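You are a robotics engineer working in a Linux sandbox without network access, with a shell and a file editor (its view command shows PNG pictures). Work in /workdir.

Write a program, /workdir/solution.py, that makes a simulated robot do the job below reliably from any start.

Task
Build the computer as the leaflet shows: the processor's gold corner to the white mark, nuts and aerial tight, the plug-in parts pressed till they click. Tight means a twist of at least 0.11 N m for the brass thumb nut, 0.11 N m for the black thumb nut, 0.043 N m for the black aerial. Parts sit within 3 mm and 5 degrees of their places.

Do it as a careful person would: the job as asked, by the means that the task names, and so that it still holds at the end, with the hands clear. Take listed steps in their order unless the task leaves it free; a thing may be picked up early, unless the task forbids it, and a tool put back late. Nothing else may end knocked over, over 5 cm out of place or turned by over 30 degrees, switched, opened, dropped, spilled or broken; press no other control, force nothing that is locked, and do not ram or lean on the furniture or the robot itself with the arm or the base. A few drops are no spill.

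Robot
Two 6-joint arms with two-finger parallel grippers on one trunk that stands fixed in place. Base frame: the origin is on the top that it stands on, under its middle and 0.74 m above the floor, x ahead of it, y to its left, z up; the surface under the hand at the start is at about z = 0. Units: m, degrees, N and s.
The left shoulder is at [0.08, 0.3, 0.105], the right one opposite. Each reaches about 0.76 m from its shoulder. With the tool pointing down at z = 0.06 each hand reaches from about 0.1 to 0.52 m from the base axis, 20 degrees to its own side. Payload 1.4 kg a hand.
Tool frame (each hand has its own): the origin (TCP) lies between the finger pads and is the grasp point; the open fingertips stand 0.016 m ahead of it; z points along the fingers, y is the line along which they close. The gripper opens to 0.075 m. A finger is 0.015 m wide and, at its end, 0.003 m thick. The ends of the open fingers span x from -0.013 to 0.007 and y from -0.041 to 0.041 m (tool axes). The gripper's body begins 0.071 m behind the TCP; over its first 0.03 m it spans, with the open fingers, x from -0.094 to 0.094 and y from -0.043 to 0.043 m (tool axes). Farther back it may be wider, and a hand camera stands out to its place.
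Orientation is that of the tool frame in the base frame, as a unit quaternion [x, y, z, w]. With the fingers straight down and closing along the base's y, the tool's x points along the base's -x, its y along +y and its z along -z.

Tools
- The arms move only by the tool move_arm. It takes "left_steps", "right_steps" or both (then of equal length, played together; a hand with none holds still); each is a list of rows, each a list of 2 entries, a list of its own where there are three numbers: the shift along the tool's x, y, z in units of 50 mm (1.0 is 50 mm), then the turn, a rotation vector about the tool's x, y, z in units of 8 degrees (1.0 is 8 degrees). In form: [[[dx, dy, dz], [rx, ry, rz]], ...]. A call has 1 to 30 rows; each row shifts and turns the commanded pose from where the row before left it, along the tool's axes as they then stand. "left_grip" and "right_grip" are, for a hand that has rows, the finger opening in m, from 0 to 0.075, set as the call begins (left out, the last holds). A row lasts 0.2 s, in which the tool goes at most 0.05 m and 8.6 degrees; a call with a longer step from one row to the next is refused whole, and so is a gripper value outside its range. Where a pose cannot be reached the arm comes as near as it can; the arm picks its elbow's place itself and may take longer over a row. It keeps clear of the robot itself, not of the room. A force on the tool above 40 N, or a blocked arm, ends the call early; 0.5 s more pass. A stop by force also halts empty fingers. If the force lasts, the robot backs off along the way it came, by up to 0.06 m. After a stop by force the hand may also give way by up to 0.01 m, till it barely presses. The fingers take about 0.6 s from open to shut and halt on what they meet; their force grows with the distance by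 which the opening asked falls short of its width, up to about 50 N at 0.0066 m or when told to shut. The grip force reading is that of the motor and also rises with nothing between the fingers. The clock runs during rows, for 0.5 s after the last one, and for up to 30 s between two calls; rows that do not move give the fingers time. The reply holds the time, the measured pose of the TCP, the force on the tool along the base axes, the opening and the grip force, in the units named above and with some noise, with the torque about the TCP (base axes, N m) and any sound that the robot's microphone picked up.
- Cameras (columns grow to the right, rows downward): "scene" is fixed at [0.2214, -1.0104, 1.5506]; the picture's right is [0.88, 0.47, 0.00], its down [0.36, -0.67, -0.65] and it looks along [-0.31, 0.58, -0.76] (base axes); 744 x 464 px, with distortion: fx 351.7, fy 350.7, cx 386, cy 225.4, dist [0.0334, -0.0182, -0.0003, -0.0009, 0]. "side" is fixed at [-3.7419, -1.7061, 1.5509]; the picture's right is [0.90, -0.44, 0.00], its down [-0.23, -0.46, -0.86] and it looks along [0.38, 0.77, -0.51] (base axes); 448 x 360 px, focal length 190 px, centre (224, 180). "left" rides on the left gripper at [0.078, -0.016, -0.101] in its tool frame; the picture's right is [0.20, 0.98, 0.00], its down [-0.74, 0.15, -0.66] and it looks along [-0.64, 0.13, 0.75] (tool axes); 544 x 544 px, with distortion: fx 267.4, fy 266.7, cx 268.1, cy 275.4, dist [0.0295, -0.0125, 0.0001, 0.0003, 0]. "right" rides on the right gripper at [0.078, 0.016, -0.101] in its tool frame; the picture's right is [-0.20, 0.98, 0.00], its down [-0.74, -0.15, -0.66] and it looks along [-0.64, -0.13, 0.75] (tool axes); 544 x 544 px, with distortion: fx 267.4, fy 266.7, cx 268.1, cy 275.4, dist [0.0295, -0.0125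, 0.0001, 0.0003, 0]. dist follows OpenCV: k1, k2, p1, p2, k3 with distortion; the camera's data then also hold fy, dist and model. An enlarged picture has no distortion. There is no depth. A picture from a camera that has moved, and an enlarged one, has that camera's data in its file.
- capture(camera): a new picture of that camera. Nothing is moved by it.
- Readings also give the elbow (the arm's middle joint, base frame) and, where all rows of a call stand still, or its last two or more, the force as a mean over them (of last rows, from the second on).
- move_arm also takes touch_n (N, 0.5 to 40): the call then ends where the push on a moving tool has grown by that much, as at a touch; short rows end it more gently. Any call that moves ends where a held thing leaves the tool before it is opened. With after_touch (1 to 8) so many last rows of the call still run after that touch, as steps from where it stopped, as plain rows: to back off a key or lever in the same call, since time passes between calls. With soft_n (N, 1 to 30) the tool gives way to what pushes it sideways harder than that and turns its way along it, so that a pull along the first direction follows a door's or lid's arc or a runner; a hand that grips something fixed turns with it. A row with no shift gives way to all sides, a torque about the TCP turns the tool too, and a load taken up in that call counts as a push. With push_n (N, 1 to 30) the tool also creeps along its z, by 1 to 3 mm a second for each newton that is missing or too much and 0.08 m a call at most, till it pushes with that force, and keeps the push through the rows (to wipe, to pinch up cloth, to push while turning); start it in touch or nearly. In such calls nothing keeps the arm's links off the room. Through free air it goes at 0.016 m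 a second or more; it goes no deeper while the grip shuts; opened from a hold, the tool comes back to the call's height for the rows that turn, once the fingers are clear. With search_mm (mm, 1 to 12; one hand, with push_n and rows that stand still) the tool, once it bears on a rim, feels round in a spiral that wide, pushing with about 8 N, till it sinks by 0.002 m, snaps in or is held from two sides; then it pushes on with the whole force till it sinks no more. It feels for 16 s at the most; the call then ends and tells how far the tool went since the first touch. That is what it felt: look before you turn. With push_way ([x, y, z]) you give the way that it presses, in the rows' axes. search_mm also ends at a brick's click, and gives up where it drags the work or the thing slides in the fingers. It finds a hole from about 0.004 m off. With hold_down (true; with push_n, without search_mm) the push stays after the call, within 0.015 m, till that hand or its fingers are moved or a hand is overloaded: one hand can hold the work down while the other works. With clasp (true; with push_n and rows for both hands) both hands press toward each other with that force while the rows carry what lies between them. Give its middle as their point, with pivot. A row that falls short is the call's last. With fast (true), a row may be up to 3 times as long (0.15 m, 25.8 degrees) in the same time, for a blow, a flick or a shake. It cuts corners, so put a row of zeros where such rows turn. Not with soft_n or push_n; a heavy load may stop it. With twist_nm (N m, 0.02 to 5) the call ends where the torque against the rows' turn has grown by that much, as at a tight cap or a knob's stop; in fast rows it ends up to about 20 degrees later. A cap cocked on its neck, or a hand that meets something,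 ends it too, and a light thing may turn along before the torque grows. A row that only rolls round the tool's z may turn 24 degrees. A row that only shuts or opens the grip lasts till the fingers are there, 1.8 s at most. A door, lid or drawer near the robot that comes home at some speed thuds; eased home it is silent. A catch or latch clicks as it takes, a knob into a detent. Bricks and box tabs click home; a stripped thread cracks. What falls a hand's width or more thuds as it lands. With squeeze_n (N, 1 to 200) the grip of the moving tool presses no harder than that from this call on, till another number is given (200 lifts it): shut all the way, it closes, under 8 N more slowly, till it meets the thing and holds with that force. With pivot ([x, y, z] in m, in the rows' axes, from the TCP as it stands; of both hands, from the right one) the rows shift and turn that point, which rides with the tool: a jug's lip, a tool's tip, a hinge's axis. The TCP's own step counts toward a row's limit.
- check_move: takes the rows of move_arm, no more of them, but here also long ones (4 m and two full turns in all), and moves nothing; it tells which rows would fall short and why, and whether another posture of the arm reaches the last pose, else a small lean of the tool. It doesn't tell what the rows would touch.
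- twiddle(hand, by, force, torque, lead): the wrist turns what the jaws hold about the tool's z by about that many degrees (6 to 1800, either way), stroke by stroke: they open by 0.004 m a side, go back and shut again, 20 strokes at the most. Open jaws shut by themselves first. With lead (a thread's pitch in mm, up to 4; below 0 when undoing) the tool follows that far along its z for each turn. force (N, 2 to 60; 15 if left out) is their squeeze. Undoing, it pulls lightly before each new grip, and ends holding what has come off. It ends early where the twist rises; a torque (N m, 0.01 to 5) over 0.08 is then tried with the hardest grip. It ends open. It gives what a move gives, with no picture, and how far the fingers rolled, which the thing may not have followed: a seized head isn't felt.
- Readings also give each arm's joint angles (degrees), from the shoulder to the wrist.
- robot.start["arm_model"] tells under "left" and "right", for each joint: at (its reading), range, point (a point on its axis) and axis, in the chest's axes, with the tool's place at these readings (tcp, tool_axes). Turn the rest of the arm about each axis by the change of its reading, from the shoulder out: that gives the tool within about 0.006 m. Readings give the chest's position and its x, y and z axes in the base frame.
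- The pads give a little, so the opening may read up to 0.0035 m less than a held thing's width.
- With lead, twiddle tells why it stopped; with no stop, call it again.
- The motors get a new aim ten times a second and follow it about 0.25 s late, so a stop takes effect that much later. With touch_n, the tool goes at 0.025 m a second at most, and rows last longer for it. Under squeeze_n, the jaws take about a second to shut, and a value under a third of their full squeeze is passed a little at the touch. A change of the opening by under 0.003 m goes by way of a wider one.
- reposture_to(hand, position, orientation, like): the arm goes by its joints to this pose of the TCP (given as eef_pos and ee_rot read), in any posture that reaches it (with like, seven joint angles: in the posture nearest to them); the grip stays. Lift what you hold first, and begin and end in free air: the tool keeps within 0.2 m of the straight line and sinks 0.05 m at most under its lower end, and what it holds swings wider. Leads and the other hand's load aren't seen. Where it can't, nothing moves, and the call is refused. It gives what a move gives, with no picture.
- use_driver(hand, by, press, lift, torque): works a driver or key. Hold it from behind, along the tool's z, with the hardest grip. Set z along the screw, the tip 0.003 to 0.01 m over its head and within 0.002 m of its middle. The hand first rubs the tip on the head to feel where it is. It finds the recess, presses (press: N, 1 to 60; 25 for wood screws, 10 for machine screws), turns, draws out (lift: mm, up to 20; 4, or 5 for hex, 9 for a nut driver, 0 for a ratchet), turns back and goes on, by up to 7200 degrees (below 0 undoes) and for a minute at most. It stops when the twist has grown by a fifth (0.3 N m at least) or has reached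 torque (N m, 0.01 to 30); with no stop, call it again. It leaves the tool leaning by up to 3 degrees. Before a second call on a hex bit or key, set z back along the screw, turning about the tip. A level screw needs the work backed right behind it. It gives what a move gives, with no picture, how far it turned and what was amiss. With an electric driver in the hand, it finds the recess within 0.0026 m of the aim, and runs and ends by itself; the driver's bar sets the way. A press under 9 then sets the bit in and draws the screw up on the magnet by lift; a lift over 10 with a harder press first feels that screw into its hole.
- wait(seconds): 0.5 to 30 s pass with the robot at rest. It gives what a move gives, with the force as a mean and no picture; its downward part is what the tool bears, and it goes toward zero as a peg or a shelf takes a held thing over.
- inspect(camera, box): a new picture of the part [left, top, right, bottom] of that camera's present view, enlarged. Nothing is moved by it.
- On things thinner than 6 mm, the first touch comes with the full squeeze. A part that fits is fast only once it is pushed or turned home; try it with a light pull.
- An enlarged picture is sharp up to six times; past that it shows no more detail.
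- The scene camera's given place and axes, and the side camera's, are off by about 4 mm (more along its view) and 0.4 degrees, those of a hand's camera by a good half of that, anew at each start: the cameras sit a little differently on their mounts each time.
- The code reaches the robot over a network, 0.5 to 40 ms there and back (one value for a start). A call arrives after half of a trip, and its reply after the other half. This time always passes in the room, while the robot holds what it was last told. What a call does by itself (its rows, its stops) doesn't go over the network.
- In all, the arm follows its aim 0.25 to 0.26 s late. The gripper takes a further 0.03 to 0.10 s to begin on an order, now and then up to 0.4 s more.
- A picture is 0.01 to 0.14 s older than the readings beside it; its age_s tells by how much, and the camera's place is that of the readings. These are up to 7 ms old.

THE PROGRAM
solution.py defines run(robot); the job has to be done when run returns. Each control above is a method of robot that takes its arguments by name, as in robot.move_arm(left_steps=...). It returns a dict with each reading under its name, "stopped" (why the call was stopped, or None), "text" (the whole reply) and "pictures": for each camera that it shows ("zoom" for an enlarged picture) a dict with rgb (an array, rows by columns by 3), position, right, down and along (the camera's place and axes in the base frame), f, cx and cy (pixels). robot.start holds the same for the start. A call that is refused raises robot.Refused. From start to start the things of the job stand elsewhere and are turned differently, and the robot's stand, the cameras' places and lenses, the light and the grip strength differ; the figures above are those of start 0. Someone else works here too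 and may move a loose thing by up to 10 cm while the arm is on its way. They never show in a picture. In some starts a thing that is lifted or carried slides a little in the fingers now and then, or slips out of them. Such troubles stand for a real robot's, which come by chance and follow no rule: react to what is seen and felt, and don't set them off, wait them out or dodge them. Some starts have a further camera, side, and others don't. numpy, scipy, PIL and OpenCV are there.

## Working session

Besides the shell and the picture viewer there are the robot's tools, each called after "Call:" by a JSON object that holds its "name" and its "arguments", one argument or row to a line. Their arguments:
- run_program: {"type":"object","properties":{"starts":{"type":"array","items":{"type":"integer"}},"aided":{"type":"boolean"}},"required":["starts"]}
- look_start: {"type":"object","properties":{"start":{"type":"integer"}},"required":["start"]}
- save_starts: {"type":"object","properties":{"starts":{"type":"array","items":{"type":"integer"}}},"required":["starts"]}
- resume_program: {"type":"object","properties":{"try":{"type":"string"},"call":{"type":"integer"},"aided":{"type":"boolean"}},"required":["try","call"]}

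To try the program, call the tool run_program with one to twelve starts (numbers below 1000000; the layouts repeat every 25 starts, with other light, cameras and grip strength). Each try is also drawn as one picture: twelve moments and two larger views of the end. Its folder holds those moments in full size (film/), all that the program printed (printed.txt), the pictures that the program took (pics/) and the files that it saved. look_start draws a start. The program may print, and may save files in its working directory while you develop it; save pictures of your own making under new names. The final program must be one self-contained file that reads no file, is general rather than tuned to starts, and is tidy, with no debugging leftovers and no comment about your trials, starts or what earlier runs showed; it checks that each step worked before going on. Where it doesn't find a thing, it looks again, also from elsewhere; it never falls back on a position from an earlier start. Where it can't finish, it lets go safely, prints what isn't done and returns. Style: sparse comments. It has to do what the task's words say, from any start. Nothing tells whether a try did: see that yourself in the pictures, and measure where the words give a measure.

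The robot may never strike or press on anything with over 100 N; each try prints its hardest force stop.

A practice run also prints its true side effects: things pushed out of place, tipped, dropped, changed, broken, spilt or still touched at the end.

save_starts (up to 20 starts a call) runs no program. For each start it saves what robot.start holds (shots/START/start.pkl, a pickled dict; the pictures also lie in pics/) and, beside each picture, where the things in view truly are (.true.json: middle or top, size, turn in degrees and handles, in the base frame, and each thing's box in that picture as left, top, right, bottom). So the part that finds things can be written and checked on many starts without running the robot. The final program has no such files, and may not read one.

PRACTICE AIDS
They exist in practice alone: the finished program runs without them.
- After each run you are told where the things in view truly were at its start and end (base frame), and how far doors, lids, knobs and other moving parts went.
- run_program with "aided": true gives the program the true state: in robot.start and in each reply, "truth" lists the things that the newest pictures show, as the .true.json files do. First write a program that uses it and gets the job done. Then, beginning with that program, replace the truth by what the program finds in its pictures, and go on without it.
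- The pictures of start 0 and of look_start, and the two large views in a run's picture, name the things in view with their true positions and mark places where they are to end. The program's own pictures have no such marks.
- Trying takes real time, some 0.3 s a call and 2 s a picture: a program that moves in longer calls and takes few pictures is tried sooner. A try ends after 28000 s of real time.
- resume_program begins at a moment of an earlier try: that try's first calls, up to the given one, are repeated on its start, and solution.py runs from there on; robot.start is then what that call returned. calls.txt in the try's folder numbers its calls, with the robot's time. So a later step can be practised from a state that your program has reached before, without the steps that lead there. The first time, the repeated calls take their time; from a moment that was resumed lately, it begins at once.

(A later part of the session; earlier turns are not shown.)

Call:
{"name": "run_program", "arguments": {
  "starts": [0,2,3,6,7,11,26,29,33,34,37,38],
  "aided": true
}}

```text
start 0: the program ran to its end; ended at 207 s after 204 calls; force stops 0; side effects: none; picture: runs/020_start0/film.png
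truly, at the start (base frame, m): main board middle [0.425, 0.275, 0.05], turned -89.0 degrees; processor middle [0.291, 0.465, 0.018], turned -21.0 degrees; heat sink middle [0.16, 0.122, 0.02], turned -23.0 degrees; power supply middle [0.234, -0.243, 0.023], turned 27.0 degrees; black thumb nut middle [0.193, -0.345, 0.008], turned -112.0 degrees; memory stick middle [0.404, -0.196, 0.025], turned -93.0 degrees; disk drive middle [0.464, -0.304, 0.058], turned -93.0 degrees; brass thumb nut middle [0.114, -0.368, 0.008], turned -119.0 degrees; black thumb nut middle [0.268, -0.382, 0.008], turned -112.0 degrees; memory stick middle [0.402, -0.232, 0.025], turned -93.0 degrees; disk drive middle [0.422, -0.301, 0.058], turned -93.0 degrees; cooling fan middle [0.246, 0.332, 0.008], turned -88.0 degrees; network card middle [0.374, -0.298, 0.039], turned -93.0 degrees; orange boot stick middle [0.336, -0.27, 0.034], turned -93.0 degrees; black aerial middle [0.333, -0.32, 0.058], turned -93.0 degrees; parts stand middle [0.4, -0.262, 0.013], turned -93.0 degrees
truly, at the end (base frame, m): main board middle [0.349, 0.056, 0.046], turned -90.0 degrees; processor middle [0.291, 0.465, 0.018], turned -21.0 degrees; heat sink middle [0.16, 0.122, 0.02], turned -23.0 degrees; power supply middle [0.234, -0.243, 0.023], turned 27.0 degrees; brass thumb nut middle [0.149, -0.248, 0.008], turned -68.0 degrees; memory stick middle [0.404, -0.196, 0.025], turned -93.0 degrees; disk drive middle [0.464, -0.304, 0.058], turned -93.0 degrees; brass thumb nut middle [0.114, -0.368, 0.008], turned -119.0 degrees; black thumb nut middle [0.268, -0.382, 0.008], turned -112.0 degrees; memory stick middle [0.402, -0.232, 0.025], turned -93.0 degrees; disk drive middle [0.422, -0.301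, 0.058], turned -93.0 degrees; cooling fan middle [0.246, 0.332, 0.008], turned -88.0 degrees; network card middle [0.374, -0.298, 0.039], turned -93.0 degrees; orange boot stick middle [0.336, -0.27, 0.034], turned -93.0 degrees; black aerial middle [0.333, -0.32, 0.058], turned -93.0 degrees; pink block middle [0.291, 0.465, 0.008], turned -111.0 degrees
Trying again, as there is no way to grip the brass nut.
Trying again, as the right arm was stopped.
Stopped, as the right arm was stopped. Not done: brass nut A, brass nut B.

start 2: the program ran to its end; ended at 930 s after 609 calls; force stops 0; side effects: none; picture: runs/020_start2/film.png
truly, at the start (base frame, m): main board middle [0.393, 0.286, 0.05], turned -93.0 degrees; processor middle [0.443, 0.437, 0.018], turned 5.0 degrees; heat sink middle [0.227, 0.233, 0.02], turned -15.0 degrees; power supply middle [0.178, -0.188, 0.023], turned -5.0 degrees; memory stick middle [0.418, -0.238, 0.025], turned -94.0 degrees; disk drive middle [0.478, -0.346, 0.058], turned -94.0 degrees; brass thumb nut middle [0.325, -0.46, 0.008], turned -90.0 degrees; black thumb nut middle [0.373, -0.434, 0.008], turned -84.0 degrees; memory stick middle [0.416, -0.274, 0.025], turned -94.0 degrees; disk drive middle [0.436, -0.343, 0.058], turned -94.0 degrees; cooling fan middle [0.203, 0.39, 0.008], turned -98.0 degrees; network card middle [0.388, -0.339, 0.039], turned -94.0 degrees; orange boot stick middle [0.35, -0.311, 0.034], turned -94.0 degrees; black aerial middle [0.347, -0.361, 0.058], turned -94.0 degrees; board rest middle [0.393, 0.286, 0.011], turned -93.0 degrees; parts stand middle [0.414, -0.303, 0.013], turned -94.0 degrees
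truly, at the end (base frame, m): main board middle [0.35, 0.055, 0.046], turned -90.0 degrees; heat sink middle [0.351, 0.084, 0.049], turned 90.0 degrees; power supply middle [0.178, -0.188, 0.023], turned -5.0 degrees; black thumb nut middle [0.308, 0.083, 0.069], turned 81.0 degrees; disk drive middle [0.478, -0.346, 0.058], turned -94.0 degrees; brass thumb nut middle [0.325, -0.46, 0.008], turned -90.0 degrees; memory stick middle [0.416, -0.274, 0.025], turned -94.0 degrees; disk drive middle [0.436, -0.343, 0.058], turned -94.0 degrees; cooling fan middle [0.203, 0.39, 0.008], turned -98.0 degrees; network card middle [0.388, -0.339, 0.039], turned -94.0 degrees; orange boot stick middle [0.35, -0.311, 0.034], turned -94.0 degrees; black aerial middle [0.347, -0.361, 0.058], turned -94.0 degrees; board rest middle [0.393, 0.286, 0.011], turned -93.0 degrees; pink block middle [0.443, 0.437, 0.008], turned -85.0 degrees; parts stand middle [0.414, -0.303, 0.013], turned -94.0 degrees
Trying again, as the right arm was stopped.
Trying again, as the right arm was stopped.
Trying again, as the right arm was stopped.
Stopped, as the right arm was stopped. Not done: near black nut, fan.

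start 3: the program ran to its end; ended at 652 s after 557 calls; force stops 0; side effects: none; picture: runs/020_start3/film.png
truly, at the start (base frame, m): main board middle [0.428, 0.267, 0.05], turned -85.0 degrees; processor middle [0.385, 0.468, 0.018], turned -3.0 degrees; heat sink middle [0.142, 0.14, 0.02], turned -19.0 degrees; power supply middle [0.243, -0.234, 0.023], turned 8.0 degrees; memory stick middle [0.409, -0.223, 0.025], turned -83.0 degrees; disk drive middle [0.488, -0.318, 0.058], turned -83.0 degrees; black thumb nut middle [0.288, -0.437, 0.008], turned -74.0 degrees; memory stick middle [0.414, -0.259, 0.025], turned -83.0 degrees; disk drive middle [0.446, -0.323, 0.058], turned -83.0 degrees; cooling fan middle [0.305, 0.411, 0.008], turned -74.0 degrees; network card middle [0.399, -0.328, 0.039], turned -83.0 degrees; orange boot stick middle [0.356, -0.309, 0.034], turned -83.0 degrees; black aerial middle [0.362, -0.358, 0.058], turned -83.0 degrees; board rest middle [0.428, 0.267, 0.011], turned -85.0 degrees; parts stand middle [0.418, -0.288, 0.013], turned -83.0 degrees; pink block middle [0.385, 0.468, 0.008], turned -93.0 degrees
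truly, at the end (base frame, m): main board middle [0.351, 0.055, 0.046], turned -90.0 degrees; heat sink middle [0.142, 0.14, 0.02], turned -19.0 degrees; power supply middle [0.243, -0.234, 0.023], turned 8.0 degrees; black thumb nut middle [0.246, -0.343, 0.008], turned -107.0 degrees; memory stick middle [0.355, 0.025, 0.037], turned -90.0 degrees; disk drive middle [0.489, -0.317, 0.058], turned -82.0 degrees; brass thumb nut middle [0.131, -0.404, 0.008], turned -102.0 degrees; black thumb nut middle [0.288, -0.437, 0.008], turned -74.0 degrees; disk drive middle [0.447, -0.323, 0.058], turned -82.0 degrees; cooling fan middle [0.305, 0.411, 0.008], turned -74.0 degrees; network card middle [0.268, 0.062, 0.051], turned -90.0 degrees; orange boot stick middle [0.423, 0.085, 0.07], turned -89.0 degrees; black aerial middle [0.423, 0.053, 0.098], turned -23.0 degrees; parts stand middle [0.419, -0.288, 0.013], turned -82.0 degrees; board rest middle [0.428, 0.267, 0.011], turned -85.0 degrees
The boot stick has clicked in, but may sit askew.
The computer is built.

start 6: the program ran to its end; ended at 849 s after 641 calls; force stops 0; side effects: none; picture: runs/020_start6/film.png
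truly, at the start (base frame, m): main board middle [0.403, 0.266, 0.05], turned -95.0 degrees; processor middle [0.451, 0.421, 0.018], turned -32.0 degrees; heat sink middle [0.201, 0.226, 0.02], turned 22.0 degrees; power supply middle [0.154, -0.232, 0.023], turned -9.0 degrees; memory stick middle [0.409, -0.212, 0.025], turned -85.0 degrees; disk drive middle [0.484, -0.309, 0.058], turned -85.0 degrees; memory stick middle [0.412, -0.248, 0.025], turned -85.0 degrees; disk drive middle [0.443, -0.313, 0.058], turned -85.0 degrees; cooling fan middle [0.182, 0.363, 0.008], turned -99.0 degrees; network card middle [0.395, -0.317, 0.039], turned -85.0 degrees; orange boot stick middle [0.353, -0.296, 0.034], turned -85.0 degrees; black aerial middle [0.357, -0.345, 0.058], turned -85.0 degrees; board rest middle [0.403, 0.266, 0.011], turned -95.0 degrees; parts stand middle [0.415, -0.278, 0.013], turned -85.0 degrees; pink block middle [0.451, 0.421, 0.008], turned -122.0 degrees; leaflet middle [0.648, 0.104, 0.133], turned -94.0 degrees
truly, at the end (base frame, m): main board middle [0.35, 0.055, 0.046], turned -90.0 degrees; heat sink middle [0.351, 0.084, 0.049], turned 89.0 degrees; power supply middle [0.392, -0.098, 0.032], turned -90.0 degrees; black thumb nut middle [0.307, 0.083, 0.069], turned 176.0 degrees; memory stick middle [0.409, -0.212, 0.025], turned -85.0 degrees; disk drive middle [0.484, -0.309, 0.058], turned -85.0 degrees; black thumb nut middle [0.393, 0.083, 0.068], turned 2.0 degrees; memory stick middle [0.412, -0.248, 0.025], turned -85.0 degrees; disk drive middle [0.443, -0.313, 0.058], turned -85.0 degrees; cooling fan middle [0.351, 0.084, 0.069], turned 179.0 degrees; network card middle [0.395, -0.317, 0.039], turned -85.0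 degrees; orange boot stick middle [0.353, -0.296, 0.034], turned -85.0 degrees; black aerial middle [0.357, -0.345, 0.058], turned -85.0 degrees; pink block middle [0.451, 0.421, 0.008], turned -122.0 degrees; board rest middle [0.403, 0.266, 0.011], turned -95.0 degrees; parts stand middle [0.415, -0.278, 0.013], turned -85.0 degrees
Trying again, as the power supply slipped out of the fingers.
The computer is built.

start 7: the program ran to its end; ended at 528 s after 467 calls; force stops 0; side effects: none; picture: runs/020_start7/film.png
truly, at the start (base frame, m): main board middle [0.397, 0.277, 0.05], turned -88.0 degrees; processor middle [0.429, 0.43, 0.018], turned 9.0 degrees; heat sink middle [0.187, 0.233, 0.02], turned 30.0 degrees; power supply middle [0.232, -0.231, 0.023], turned 6.0 degrees; memory stick middle [0.398, -0.232, 0.025], turned -73.0 degrees; disk drive middle [0.492, -0.311, 0.058], turned -73.0 degrees; black thumb nut middle [0.279, -0.398, 0.008], turned -110.0 degrees; memory stick middle [0.409, -0.266, 0.025], turned -73.0 degrees; disk drive middle [0.452, -0.324, 0.058], turned -73.0 degrees; cooling fan middle [0.197, 0.369, 0.008], turned -108.0 degrees; network card middle [0.406, -0.337, 0.039], turned -73.0 degrees; orange boot stick middle [0.36, -0.325, 0.034], turned -73.0 degrees; black aerial middle [0.375, -0.373, 0.058], turned -73.0 degrees; parts stand middle [0.418, -0.295, 0.013], turned -73.0 degrees; pink block middle [0.429, 0.43, 0.008], turned -81.0 degrees; leaflet middle [0.613, 0.07, 0.133], turned -88.0 degrees
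truly, at the end (base frame, m): main board middle [0.35, 0.055, 0.046], turned -90.0 degrees; heat sink middle [0.35, 0.083, 0.049], turned 90.0 degrees; power supply middle [0.391, -0.098, 0.032], turned -90.0 degrees; memory stick middle [0.399, -0.231, 0.025], turned -73.0 degrees; disk drive middle [0.27, -0.098, 0.059], turned -90.0 degrees; black thumb nut middle [0.279, -0.398, 0.008], turned -110.0 degrees; memory stick middle [0.409, -0.266, 0.025], turned -73.0 degrees; disk drive middle [0.308, -0.098, 0.059], turned -90.0 degrees; cooling fan middle [0.35, 0.083, 0.069], turned -180.0 degrees; network card middle [0.407, -0.337, 0.039], turned -73.0 degrees; orange boot stick middle [0.361, -0.325, 0.034], turned -73.0 degrees; black aerial middle [0.376, -0.373, 0.058], turned -73.0 degrees; pink block middle [0.429, 0.43, 0.008], turned -81.0 degrees; board rest middle [0.397, 0.277, 0.011], turned -88.0 degrees; parts stand middle [0.418, -0.295, 0.013], turned -73.0 degrees
The computer is built.

start 11: the program ran to its end; ended at 475 s after 324 calls; force stops 0; side effects: none; picture: runs/020_start11/film.png
truly, at the start (base frame, m): main board middle [0.416, 0.272, 0.05], turned -102.0 degrees; processor middle [0.351, 0.459, 0.018], turned 25.0 degrees; power supply middle [0.268, -0.234, 0.023], turned 19.0 degrees; memory stick middle [0.42, -0.187, 0.025], turned -91.0 degrees; disk drive middle [0.485, -0.292, 0.058], turned -91.0 degrees; memory stick middle [0.42, -0.223, 0.025], turned -91.0 degrees; disk drive middle [0.443, -0.291, 0.058], turned -91.0 degrees; cooling fan middle [0.251, 0.36, 0.008], turned -87.0 degrees; network card middle [0.396, -0.29, 0.039], turned -91.0 degrees; orange boot stick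 middle [0.356, -0.264, 0.034], turned -91.0 degrees; black aerial middle [0.355, -0.314, 0.058], turned -91.0 degrees; board rest middle [0.416, 0.272, 0.011], turned -102.0 degrees; parts stand middle [0.42, -0.253, 0.013], turned -91.0 degrees; pink block middle [0.351, 0.459, 0.008], turned -65.0 degrees; computer frame middle [0.35, 0.0, 0.016], turned -90.0 degrees; leaflet middle [0.658, -0.079, 0.133], turned -89.0 degrees
truly, at the end (base frame, m): main board middle [0.35, 0.055, 0.046], turned -90.0 degrees; power supply middle [0.268, -0.234, 0.023], turned 19.0 degrees; brass thumb nut middle [0.132, -0.319, 0.008], turned -109.0 degrees; black thumb nut middle [0.181, -0.225, 0.008], turned -53.0 degrees; memory stick middle [0.42, -0.187, 0.025], turned -91.0 degrees; disk drive middle [0.485, -0.292, 0.058], turned -91.0 degrees; brass thumb nut middle [0.273, 0.132, 0.027], turned -1.0 degrees; black thumb nut middle [0.256, -0.358, 0.008], turned -89.0 degrees; disk drive middle [0.443, -0.291, 0.058], turned -91.0 degrees; network card middle [0.396, -0.29, 0.039], turned -91.0 degrees; orange boot stick middle [0.356, -0.264, 0.034], turned -91.0 degrees; black aerial middle [0.355, -0.314, 0.058], turned -91.0 degrees; board rest middle [0.416, 0.272, 0.011], turned -102.0 degrees; parts stand middle [0.42, -0.253, 0.013], turned -91.0 degrees
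Trying again, as the right arm cannot reach that far.
Trying again, as the right arm cannot reach that far.
Trying again, as the right arm was stopped.
Stopped, as the right arm cannot reach that far. Not done: brass nut B, power supply, aerial.

start 26: the program ran to its end; ended at 647 s after 593 calls; force stops 0; side effects: none; picture: runs/020_start26/film.png
truly, at the start (base frame, m): main board middle [0.415, 0.258, 0.05], turned -88.0 degrees; processor middle [0.356, 0.468, 0.018], turned 26.0 degrees; memory stick middle [0.417, -0.219, 0.025], turned -85.0 degrees; disk drive middle [0.491, -0.317, 0.058], turned -85.0 degrees; black thumb nut middle [0.289, -0.416, 0.008], turned -112.0 degrees; memory stick middle [0.42, -0.255, 0.025], turned -85.0 degrees; disk drive middle [0.45, -0.32, 0.058], turned -85.0 degrees; network card middle [0.402, -0.324, 0.039], turned -85.0 degrees; orange boot stick middle [0.36, -0.302, 0.034], turned -85.0 degrees; black aerial middle [0.364, -0.352, 0.058], turned -85.0 degrees; board rest middle [0.415, 0.258, 0.011], turned -88.0 degrees; parts stand middle [0.422, -0.285, 0.013], turned -85.0 degrees; pink block middle [0.356, 0.468, 0.008], turned -64.0 degrees; computer frame middle [0.35, 0.0, 0.016], turned -90.0 degrees; leaflet middle [0.655, 0.088, 0.133], turned -89.0 degrees; masking tape middle [0.66, 0.5, 0.013], turned -90.0 degrees
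truly, at the end (base frame, m): main board middle [0.35, 0.055, 0.046], turned -90.0 degrees; heat sink middle [0.349, 0.083, 0.049], turned -90.0 degrees; power supply middle [0.392, -0.098, 0.032], turned -90.0 degrees; black thumb nut middle [0.212, -0.363, 0.008], turned -62.0 degrees; disk drive middle [0.491, -0.317, 0.058], turned -85.0 degrees; black thumb nut middle [0.289, -0.416, 0.008], turned -112.0 degrees; memory stick middle [0.42, -0.255, 0.025], turned -85.0 degrees; disk drive middle [0.45, -0.32, 0.058], turned -85.0 degrees; cooling fan middle [0.349, 0.083, 0.069], turned 0.0 degrees; network card middle [0.402, -0.324, 0.039], turned -85.0 degrees; orange boot stick middle [0.36, -0.302, 0.034], turned -85.0 degrees; black aerial middle [0.364, -0.352, 0.058], turned -85.0 degrees; parts stand middle [0.422, -0.285, 0.013], turned -85.0 degrees; board rest middle [0.415, 0.258, 0.011], turned -88.0 degrees
Trying again, as the processor does not go in.
Trying again, as the left arm was stopped.
The computer is built.

start 29: the program ran to its end; ended at 341 s after 280 calls; force stops 0; side effects: none; picture: runs/020_start29/film.png
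truly, at the start (base frame, m): main board middle [0.393, 0.271, 0.05], turned -90.0 degrees; processor middle [0.36, 0.431, 0.018], turned 35.0 degrees; heat sink middle [0.197, 0.247, 0.02], turned 28.0 degrees; power supply middle [0.159, -0.134, 0.023], turned -29.0 degrees; black thumb nut middle [0.291, -0.352, 0.008], turned -86.0 degrees; memory stick middle [0.422, -0.216, 0.025], turned -93.0 degrees; disk drive middle [0.483, -0.323, 0.058], turned -93.0 degrees; black thumb nut middle [0.387, -0.445, 0.008], turned -111.0 degrees; memory stick middle [0.42, -0.252, 0.025], turned -93.0 degrees; disk drive middle [0.441, -0.321, 0.058], turned -93.0 degrees; cooling fan middle [0.228, 0.379, 0.008], turned -84.0 degrees; network card middle [0.393, -0.317, 0.039], turned -93.0 degrees; orange boot stick middle [0.354, -0.29, 0.034], turned -93.0 degrees; black aerial middle [0.352, -0.34, 0.058], turned -93.0 degrees; board rest middle [0.393, 0.271, 0.011], turned -90.0 degrees; parts stand middle [0.419, -0.282, 0.013], turned -93.0 degrees
truly, at the end (base frame, m): main board middle [0.349, 0.055, 0.046], turned -90.0 degrees; heat sink middle [0.349, 0.082, 0.049], turned 90.0 degrees; power supply middle [0.391, -0.097, 0.032], turned -90.0 degrees; black thumb nut middle [0.291, -0.352, 0.008], turned -86.0 degrees; disk drive middle [0.483, -0.323, 0.058], turned -93.0 degrees; black thumb nut middle [0.387, -0.445, 0.008], turned -111.0 degrees; disk drive middle [0.441, -0.321, 0.058], turned -93.0 degrees; cooling fan middle [0.349, 0.082, 0.069], turned 180.0 degrees; network card middle [0.393, -0.317, 0.039], turned -93.0 degrees; orange boot stick middle [0.354, -0.29, 0.034], turned -93.0 degrees; black aerial middle [0.352, -0.34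, 0.058], turned -93.0 degrees; board rest middle [0.393, 0.271, 0.011], turned -90.0 degrees; parts stand middle [0.419, -0.282, 0.013], turned -93.0 degrees
The computer is built.

start 33: the program ran to its end; ended at 470 s after 413 calls; force stops 0; side effects: none; picture: runs/020_start33/film.png
truly, at the start (base frame, m): main board middle [0.426, 0.277, 0.05], turned -88.0 degrees; processor middle [0.312, 0.466, 0.018], turned -25.0 degrees; power supply middle [0.125, -0.153, 0.023], turned -11.0 degrees; memory stick middle [0.41, -0.239, 0.025], turned -94.0 degrees; disk drive middle [0.469, -0.348, 0.058], turned -94.0 degrees; black thumb nut middle [0.344, -0.441, 0.008], turned -125.0 degrees; memory stick middle [0.408, -0.275, 0.025], turned -94.0 degrees; disk drive middle [0.427, -0.345, 0.058], turned -94.0 degrees; network card middle [0.38, -0.341, 0.039], turned -94.0 degrees; orange boot stick middle [0.341, -0.313, 0.034], turned -94.0 degrees; black aerial middle [0.338, -0.363, 0.058], turned -94.0 degrees; parts stand middle [0.406, -0.305, 0.013], turned -94.0 degrees; board rest middle [0.426, 0.277, 0.011], turned -88.0 degrees; pink block middle [0.312, 0.466, 0.008], turned -115.0 degrees; computer frame middle [0.35, 0.0, 0.016], turned -90.0 degrees; leaflet middle [0.636, -0.08, 0.133], turned -89.0 degrees
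truly, at the end (base frame, m): main board middle [0.35, 0.055, 0.046], turned -90.0 degrees; heat sink middle [0.35, 0.082, 0.049], turned 90.0 degrees; power supply middle [0.392, -0.099, 0.032], turned -90.0 degrees; disk drive middle [0.469, -0.348, 0.058], turned -94.0 degrees; black thumb nut middle [0.344, -0.441, 0.008], turned -125.0 degrees; memory stick middle [0.408, -0.275, 0.025], turned -94.0 degrees; disk drive middle [0.427, -0.345, 0.058], turned -94.0 degrees; cooling fan middle [0.35, 0.082, 0.069], turned 180.0 degrees; network card middle [0.38, -0.341, 0.039], turned -94.0 degrees; orange boot stick middle [0.341, -0.313, 0.034], turned -94.0 degrees; black aerial middle [0.338, -0.363, 0.058], turned -94.0 degrees; parts stand middle [0.406, -0.305, 0.013], turned -94.0 degrees; board rest middle [0.426, 0.277, 0.011], turned -88.0 degrees
Trying again, as the power supply slipped out of the fingers.
The computer is built.

start 34: the program ran to its end; ended at 338 s after 278 calls; force stops 0; side effects: none; picture: runs/020_start34/film.png
truly, at the start (base frame, m): main board middle [0.401, 0.262, 0.05], turned -81.0 degrees; processor middle [0.246, 0.452, 0.018], turned -31.0 degrees; heat sink middle [0.212, 0.245, 0.02], turned -33.0 degrees; power supply middle [0.165, -0.131, 0.023], turned 4.0 degrees; brass thumb nut middle [0.135, -0.339, 0.008], turned -61.0 degrees; black thumb nut middle [0.24, -0.318, 0.008], turned -87.0 degrees; memory stick middle [0.428, -0.226, 0.025], turned -95.0 degrees; disk drive middle [0.485, -0.335, 0.058], turned -95.0 degrees; brass thumb nut middle [0.357, -0.419, 0.008], turned -57.0 degrees; black thumb nut middle [0.228, -0.379, 0.008], turned -87.0 degrees; memory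 stick middle [0.425, -0.262, 0.025], turned -95.0 degrees; disk drive middle [0.443, -0.331, 0.058], turned -95.0 degrees; cooling fan middle [0.245, 0.36, 0.008], turned -83.0 degrees; network card middle [0.396, -0.326, 0.039], turned -95.0 degrees; orange boot stick middle [0.358, -0.298, 0.034], turned -95.0 degrees; black aerial middle [0.353, -0.348, 0.058], turned -95.0 degrees
truly, at the end (base frame, m): main board middle [0.35, 0.055, 0.046], turned -90.0 degrees; heat sink middle [0.349, 0.083, 0.049], turned -90.0 degrees; power supply middle [0.392, -0.098, 0.032], turned -90.0 degrees; black thumb nut middle [0.24, -0.318, 0.008], turned -87.0 degrees; memory stick middle [0.428, -0.226, 0.025], turned -95.0 degrees; disk drive middle [0.485, -0.335, 0.058], turned -95.0 degrees; brass thumb nut middle [0.357, -0.419, 0.008], turned -57.0 degrees; black thumb nut middle [0.228, -0.379, 0.008], turned -87.0 degrees; memory stick middle [0.425, -0.262, 0.025], turned -95.0 degrees; disk drive middle [0.443, -0.331, 0.058], turned -95.0 degrees; cooling fan middle [0.349, 0.083, 0.069], turned -180.0 degrees; network card middle [0.396, -0.326, 0.039], turned -95.0 degrees; orange boot stick middle [0.358, -0.298, 0.034], turned -95.0 degrees; black aerial middle [0.353, -0.348, 0.058], turned -95.0 degrees; pink block middle [0.245, 0.452, 0.008], turned -121.0 degrees; board rest middle [0.401, 0.262, 0.011], turned -81.0 degrees
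The computer is built.

start 37: the program ran to its end; ended at 342 s after 280 calls; force stops 0; side effects: none; picture: runs/020_start37/film.png
truly, at the start (base frame, m): main board middle [0.42, 0.273, 0.05], turned -96.0 degrees; processor middle [0.322, 0.465, 0.018], turned 4.0 degrees; heat sink middle [0.187, 0.239, 0.02], turned 2.0 degrees; memory stick middle [0.415, -0.226, 0.025], turned -83.0 degrees; disk drive middle [0.493, -0.321, 0.058], turned -83.0 degrees; black thumb nut middle [0.29, -0.287, 0.008], turned -82.0 degrees; memory stick middle [0.419, -0.261, 0.025], turned -83.0 degrees; disk drive middle [0.451, -0.326, 0.058], turned -83.0 degrees; cooling fan middle [0.271, 0.386, 0.008], turned -95.0 degrees; network card middle [0.404, -0.331, 0.039], turned -83.0 degrees; orange boot stick middle [0.361, -0.311, 0.034], turned -83.0 degrees; black aerial middle [0.367, -0.36, 0.058], turned -83.0 degrees; parts stand middle [0.423, -0.291, 0.013], turned -83.0 degrees; pink block middle [0.322, 0.465, 0.008], turned -86.0 degrees; computer frame middle [0.35, 0.0, 0.016], turned -90.0 degrees; masking tape middle [0.66, 0.5, 0.013], turned -90.0 degrees
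truly, at the end (base frame, m): main board middle [0.349, 0.055, 0.046], turned -90.0 degrees; heat sink middle [0.349, 0.083, 0.049], turned 90.0 degrees; power supply middle [0.392, -0.099, 0.032], turned -90.0 degrees; disk drive middle [0.493, -0.321, 0.058], turned -83.0 degrees; black thumb nut middle [0.29, -0.287, 0.008], turned -82.0 degrees; memory stick middle [0.419, -0.261, 0.025], turned -83.0 degrees; disk drive middle [0.451, -0.326, 0.058], turned -83.0 degrees; cooling fan middle [0.349, 0.083, 0.069], turned -180.0 degrees; network card middle [0.404, -0.331, 0.039], turned -83.0 degrees; orange boot stick middle [0.361, -0.311, 0.034], turned -83.0 degrees; black aerial middle [0.367, -0.36, 0.058], turned -83.0 degrees; board rest middle [0.42, 0.273, 0.011], turned -96.0 degrees; parts stand middle [0.423, -0.291, 0.013], turned -83.0 degrees
The computer is built.

start 38: the program ran to its end; ended at 375 s after 312 calls; force stops 0; side effects: none; picture: runs/020_start38/film.png
truly, at the start (base frame, m): main board middle [0.424, 0.255, 0.05], turned -92.0 degrees; processor middle [0.375, 0.437, 0.018], turned -9.0 degrees; power supply middle [0.199, -0.226, 0.023], turned 26.0 degrees; memory stick middle [0.397, -0.236, 0.025], turned -73.0 degrees; disk drive middle [0.49, -0.317, 0.058], turned -73.0 degrees; black thumb nut middle [0.374, -0.449, 0.008], turned -61.0 degrees; memory stick middle [0.407, -0.271, 0.025], turned -73.0 degrees; disk drive middle [0.45, -0.329, 0.058], turned -73.0 degrees; cooling fan middle [0.283, 0.269, 0.008], turned -94.0 degrees; network card middle [0.404, -0.342, 0.039], turned -73.0 degrees; orange boot stick middle [0.358, -0.33, 0.034], turned -73.0 degrees; black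 aerial middle [0.373, -0.378, 0.058], turned -73.0 degrees; parts stand middle [0.416, -0.3, 0.013], turned -73.0 degrees; board rest middle [0.424, 0.255, 0.011], turned -92.0 degrees; pink block middle [0.375, 0.437, 0.008], turned -99.0 degrees; computer frame middle [0.35, 0.0, 0.016], turned -90.0 degrees
truly, at the end (base frame, m): main board middle [0.349, 0.055, 0.046], turned -90.0 degrees; heat sink middle [0.35, 0.082, 0.049], turned 90.0 degrees; power supply middle [0.392, -0.099, 0.032], turned -90.0 degrees; brass thumb nut middle [0.219, -0.337, 0.008], turned -66.0 degrees; memory stick middle [0.397, -0.236, 0.025], turned -73.0 degrees; disk drive middle [0.49, -0.317, 0.058], turned -73.0 degrees; brass thumb nut middle [0.241, -0.44, 0.008], turned -125.0 degrees; black thumb nut middle [0.374, -0.449, 0.008], turned -61.0 degrees; memory stick middle [0.407, -0.271, 0.025], turned -73.0 degrees; disk drive middle [0.45, -0.329, 0.058], turned -73.0 degrees; cooling fan middle [0.35, 0.082, 0.069], turned -90.0 degrees; network card middle [0.404, -0.342, 0.039], turned -73.0 degrees; orange boot stick middle [0.358, -0.33, 0.034], turned -73.0 degrees; black aerial middle [0.373, -0.378, 0.058], turned -73.0 degrees; parts stand middle [0.416, -0.3, 0.013], turned -73.0 degrees; board rest middle [0.424, 0.254, 0.011], turned -92.0 degrees
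Trying again, as the main board slipped out of the fingers.
The computer is built.
```

```bash
cd /workdir; for n in 0 2 11 26; do echo "--- $n"; grep -E '>>|RETRY|REFUSED|=====|Trace|Error|fetch|choose' runs/020_start$n/log.txt | cut -c1-330; done
```

```text
--- 0
[72] ===== main board 81.8
[73] choose main board 2.07 (72 8 14 0 0 -90) [30.0, 18.4] (7 41 66 73 88 -80)
[116] ===== brass nut A 159.6
[174] RETRY there is no way to grip the brass nut
[187] choose brass nut 2.6 (0 0 14.5 10.47 -2.8 149.68) [3.6] (38 -39 152 71 81 -112)
[189] >> move_arm 183.2 None right hand out of reach, approached as far as the arm can: row 30 (row 30: the arm would meet the robot's body; short by 0.006 m and 0.0 degrees)
[190] RETRY the right arm was stopped
[194] choose brass nut 0.81 (0 0 14.5 -4.19 -7.25 -59.9) [16.2] (18 -38 152 66 96 78)
[198] >> move_arm 198.6 None right hand out of reach, approached as far as the arm can: row 6 (row 6: the arm would meet the robot's body; short by 0.006 m and 0.0 degrees)
[199] RETRY the right arm was stopped
[204] ===== end 207.3
--- 2
[72] ===== main board 82.8
[73] choose main board 1.64 (72 8 14 0 0 -90) [30.0, 18.4] (7 32 82 66 89 -83)
[113] ===== processor 159.7
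[114] choose processor 3.26 (0 0 7.7 0 -4 0) [30.0, 2.1] (-24 34 80 64 94 72)
[154] ===== heat sink 206.6
[155] choose heat sink 1.03 (0 0 23 0 -8 0) [30.0, 22.5] (27 -18 141 55 81 -75)
[198] ===== far black nut 255.4
[201] choose black nut 1.25 (0 0 14.5 10.21 -24.64 44.21) [22.2] (-29 17 110 48 64 -73)
[327] >> move_arm 482.9 stopped in row 9 (right hand): the held thing left the tool; the commanded pose is now the measured one stopped in row 9 (right hand): the held thing left the tool; the commanded pose is now the measured one
[328] RETRY the right arm was stopped
[392] ===== near black nut 582.8
[393] choose black nut 0.94 (0 0 14.5 -15.69 -15.69 -89) [22.9] (-9 -9 135 52 109 81)
[507] >> move_arm 759.9 stopped in row 8 (right hand): the held thing left the tool; the commanded pose is now the measured one stopped in row 8 (right hand): the held thing left the tool; the commanded pose is now the measured one
[508] RETRY the right arm was stopped
[531] >> move_arm 805.1 stopped in row 11 (right hand): the held thing left the tool; the commanded pose is now the measured one stopped in row 11 (right hand): the held thing left the tool; the commanded pose is now the measured one
[532] RETRY the right arm was stopped
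[603] >> move_arm 918.3 stopped in row 9 (right hand): the held thing left the tool; the commanded pose is now the measured one stopped in row 9 (right hand): the held thing left the tool; the commanded pose is now the measured one
[604] RETRY the right arm was stopped
[609] ===== end 930.2
--- 11
[72] ===== main board 81.2
[73] choose main board 2.19 (72 8 14 0 0 -90) [30.0, 18.4] (11 38 73 71 91 -92)
[113] ===== brass nut A 158.3
[116] choose brass nut 0.48 (0 0 14.5 -5.24 -6.82 -74.87) [30.0] (-31 -21 144 52 96 45)
[132] RETRY the right arm cannot reach that far
[135] >> move_arm 195.1 None right hand out of reach, approached as far as the arm can: row 3 (row 3: the arm would meet the robot's body; short by 0.011 m and 0.0 degrees)
[138] >> move_arm 197.5 None right hand out of reach, approached as far as the arm can: row 1 (row 1: the arm would meet the robot's body; short by 0.004 m and 0.0 degrees)
[143] choose brass nut 0.55 (0 0 14.5 1.05 -7.95 14.98) [30.0] (-23 -20 136 60 85 -36)
[246] ===== brass nut B 377.1
[247] choose brass nut 2.58 (0 0 14.5 9.42 35.16 -29) [11.9] (-26 12 134 71 88 5)
[247] fetch (224.7 -438.2 0 0 0 -10) 30.0
[267] RETRY the right arm cannot reach that far
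[279] choose brass nut 2.53 (0 0 14.5 4.71 35.79 -14.5) [19.5] (-16 11 134 73 90 1)
[279] fetch (224.7 -438.2 0 0 0 -25) 30.0
[288] >> move_arm 431.7 None right hand out of reach, approached as far as the arm can: row 1 (row 1: the arm would meet the robot's body; short by 0.006 m and 1.0 degrees)
[289] RETRY the right arm was stopped
[294] choose brass nut 2.5 (0 0 14.5 9.42 35.16 -29) [14.5] (-25 12 134 71 87 6)
[294] fetch (224.7 -438.2 0 0 0 -10) 30.0
[308] RETRY the right arm cannot reach that far
[324] ===== end 475.2
--- 26
[72] ===== main board 80.9
[73] choose main board 1.51 (72 8 14 0 0 -90) [30.0, 18.4] (9 37 74 68 88 -78)
[114] ===== processor 156.1
[115] choose processor 3.15 (0 0 7.7 0 -4 0) [30.0, 2.1] (-37 18 105 55 93 79)
[364] RETRY the processor does not go in
[379] choose processor 5.17 (0 0 7.7 0 0 0) [2.4, 2.1] (-38 18 104 56 89 78)
[417] ===== heat sink 450.8
[418] choose heat sink 1.01 (0 0 23 0 -8 0) [30.0, 22.7] (70 -27 145 55 80 -53)
[427] >> move_arm 462.1 None left hand out of reach, approached as far as the arm can: row 2 (row 2: the arm would meet the robot's body; short by 0.003 m and 0.0 degrees)
[428] RETRY the left arm was stopped
[438] choose heat sink 1.95 (0 0 23 12.56 0 179.56) [25.1, 22.7] (56 -29 146 64 95 113)
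[481] ===== power supply 514.2
[485] choose power supply 0.77 (0 0 34 0 12 0) [25.2] (53 -2 130 65 91 -15)
[485] fetch (198.3 -464.7 0 0 0 -50) 30.0
[511] choose power supply 1.1 (0 0 34 0 -8 0) [30.0, 16.6] (-49 -7 129 51 91 2)
[552] ===== fan 596.9
[555] choose fan 1.9 (0 0 10.5 12.56 0 179.56) [30.0, 5.0] (22 -19 143 51 80 -69)
[585] >> move_arm 636.2 None heard: snap
[593] ===== end 647.0
```

```bash
cd /workdir && grep found runs/020_start0/log.txt; W=200 dev/lg 020_start0 "brass nut A" | head -40; echo; W=200 dev/lg 020_start11 "brass nut A" | grep -vE 'stroke|back'
```

```text
[72] found main board 0.73 (427.96 277.35 23.74 0 0 1.43)
[72] found parts stand 0.48 (399.5 -262.32 -0.22 -0.03 0.01 -3.63)
[72] found power supply 0.8 (234.39 -242.21 -2.42 0.06 0.47 117.09)
[72] found heat sink 0.75 (161.75 125.27 -3.52 -0.02 -0.14 -112.43)
[72] found fan 0.71 (248.1 333.89 -0.59 0.19 -0.12 -87.79)
[72] found processor 0.65 (295.47 469.97 14.51 -0.15 0.1 69.24)
[72] found brass nut 0.97 (148.66 -246.84 0.83 0.03 -0.04 0)
[72] found brass nut 0.96 (113.73 -366.55 -1.14 -0.07 0.03 0)
[72] found black nut 0.85 (191.72 -344.3 -0.58 0 -0.01 0)
[72] found black nut 0.82 (268.31 -381.7 -0.89 -0.03 -0.02 0)
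[116] ===== brass nut A 159.6
[116] arcs [(144, -36), (144, -26), (144, -26), (144, -16), (144, -16)]
[174] RETRY there is no way to grip the brass nut
[177] arcs [(144, -36), (144, -26), (144, -26), (144, -16), (144, -16)]
[187] choose brass nut 2.6 (0 0 14.5 10.47 -2.8 149.68) [3.6] (38 -39 152 71 81 -112)
[189] >> move_arm 183.2 None right hand out of reach, approached as far as the arm can: row 30 (row 30: the arm would meet the robot's body; short by 0.006 m and 0.0 degrees)
[190] RETRY the right arm was stopped
[193] arcs [(144, -36), (144, -26), (144, -26), (144, -16), (144, -16)]
[194] choose brass nut 0.81 (0 0 14.5 -4.19 -7.25 -59.9) [16.2] (18 -38 152 66 96 78)
[198] >> move_arm 198.6 None right hand out of reach, approached as far as the arm can: row 6 (row 6: the arm would meet the robot's body; short by 0.006 m and 0.0 degrees)
[199] RETRY the right arm was stopped
[204] ===== end 207.3

[113] ===== brass nut A 158.3
[113] arcs [(154, -36), (144, -26), (144, -16), (144, -16), (144, -16)]
[116] choose brass nut 0.48 (0 0 14.5 -5.24 -6.82 -74.87) [30.0] (-31 -21 144 52 96 45)
[119] spot brass nut 0.93 0.79 (1.08 -0.42 0.65 0.02 0 0)
[125] shut 19.1 (-0.34 -0.62 0.33 -0.06 0.08 0.15)
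[132] base 0.75 0.74 (1 -1.51 1.03 0.01 -0.56 0.1)
[132] held 0.88 (0.41 0.02 -0.44 0 -0.08 0) 0.87 (0.26 -0.05 -0.08 -0.04 -0.79 0.01)
[132] RETRY the right arm cannot reach that far
[135] >> move_arm 195.1 None right hand out of reach, approached as far as the arm can: row 3 (row 3: the arm would meet the robot's body; short by 0.011 m and 0.0 degrees)
[138] >> move_arm 197.5 None right hand out of reach, approached as far as the arm can: row 1 (row 1: the arm would meet the robot's body; short by 0.004 m and 0.0 degrees)
[142] arcs [(154, -36), (144, -26), (144, -16), (144, -16), (144, -16)]
[143] choose brass nut 0.55 (0 0 14.5 1.05 -7.95 14.98) [30.0] (-23 -20 136 60 85 -36)
[146] spot brass nut 0.93 0.79 (-0.28 0.37 -0.23 -0.02 0.04 0)
[152] shut 19.8 (-0.33 -0.32 -0.17 0.11 0.1 -0.09)
[159] base 0.72 0.73 (0.52 -1.08 0.88 -0.08 -0.53 0.12)
[159] held 0.84 (0.69 0.09 0.41 0.01 -0.11 -0.02) 0.85 (0.4 0 1.02 0.09 -1.15 -0.01)
[163] base 0.76 0.76 (0.53 -1.09 -0.06 0.02 -0.2 0.1)
[163] held 0.91 (-0.08 0 0.1 0 0 -0.01) 0.94 (-0.41 -0.09 0.77 0.1 -1.04 0)
[163] TRUE  (275 130 45) yaw 47.0 tilt 0 (38 53) 
[173]   press 2.5 (0.01 0.29 3) (0.04 0.15 0.05) (-0.5 0.3 3.5)
[174] TRUE  (273 132 31) yaw 47.0 tilt 0 (24 39) 
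[178] TRUE 130 (273 132 31) yaw -83.0 tilt 0 (24 39) 
[181] TRUE 320 (273 132 31) yaw 88.0 tilt 0 (23 38) 
[186] TRUE 699 (273 132 30) yaw 76.0 tilt 0 (22 37) 
[191] tighten (0.03 0.02) (0.03 0.05 0.03) 18.7
[196] TRUE 1063 (273 132 29) yaw 73.0 tilt 0 (22 37) 
[201] tighten (0.05 0.04) (0.01 0.05 0.03) 19.1
[206] TRUE 1427 (273 132 29) yaw 76.0 tilt 0 (21 36) 
[211] tighten (0.03 0.05) (0.01 0 0.02) 18.4
[216] TRUE 1791 (273 132 28) yaw 76.0 tilt 0 (20 35) 
[221] tighten (0.02 0.03) (0.03 0.04 0.05) 18.4
[226] TRUE 2155 (273 132 27) yaw 76.0 tilt 0 (20 35) 
[231] tighten (0.02 0.03) (0.04 0.03 0.04) 18.4
[236] TRUE 2518 (273 132 27) yaw 8.0 tilt 0 (20 35) 
[241] tighten (0.02 0.05) (0.27 0.27 0.33) 19.4
[246] base 0.92 0.92 (-0.97 0.48 0.17 -0.33 0.15 0.09)
[246] check brass nut 0.8 (-0.97 0.61 -0.16 -0.11 -0.01 0)
[246] TRUE  (273 132 27) yaw -1.0 tilt 0 (20 35) 
[246] ===== brass nut B 377.1
[246] arcs [(147, 27), (137, 27), (127, 27), (127, 37), (117, 37)]
[247] choose brass nut 2.58 (0 0 14.5 9.42 35.16 -29) [11.9] (-26 12 134 71 88 5)
[247] fetch (224.7 -438.2 0 0 0 -10) 30.0
[252] spot brass nut 0.97 0.9 (-1.42 2.31 1.71 -0.03 0.01 0)
[263] shut 18.7 (0.14 1.25 -0.74 -0.27 -0.39 0.85)
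[267] RETRY the right arm cannot reach that far
[278] arcs [(147, 27), (137, 27), (127, 27), (127, 37), (117, 37)]
[279] choose brass nut 2.53 (0 0 14.5 4.71 35.79 -14.5) [19.5] (-16 11 134 73 90 1)
[279] fetch (224.7 -438.2 0 0 0 -25) 30.0
[283] spot brass nut 0.97 0.93 (3.18 3.05 3.14 -0.02 -0.01 0)
[288] >> move_arm 431.7 None right hand out of reach, approached as far as the arm can: row 1 (row 1: the arm would meet the robot's body; short by 0.006 m and 1.0 degrees)
[289] RETRY the right arm was stopped
[292] arcs [(147, 27), (137, 27), (127, 27), (127, 37), (117, 37)]
[294] choose brass nut 2.5 (0 0 14.5 9.42 35.16 -29) [14.5] (-25 12 134 71 87 6)
[294] fetch (224.7 -438.2 0 0 0 -10) 30.0
[298] spot brass nut 0.95 0.88 (0.07 0.24 1.41 -0.03 0 0)
[304] shut 19.4 (0.91 -0.24 -0.3 -0.02 -0.24 0.05)
[308] RETRY the right arm cannot reach that far
[324] ===== end 475.2
```

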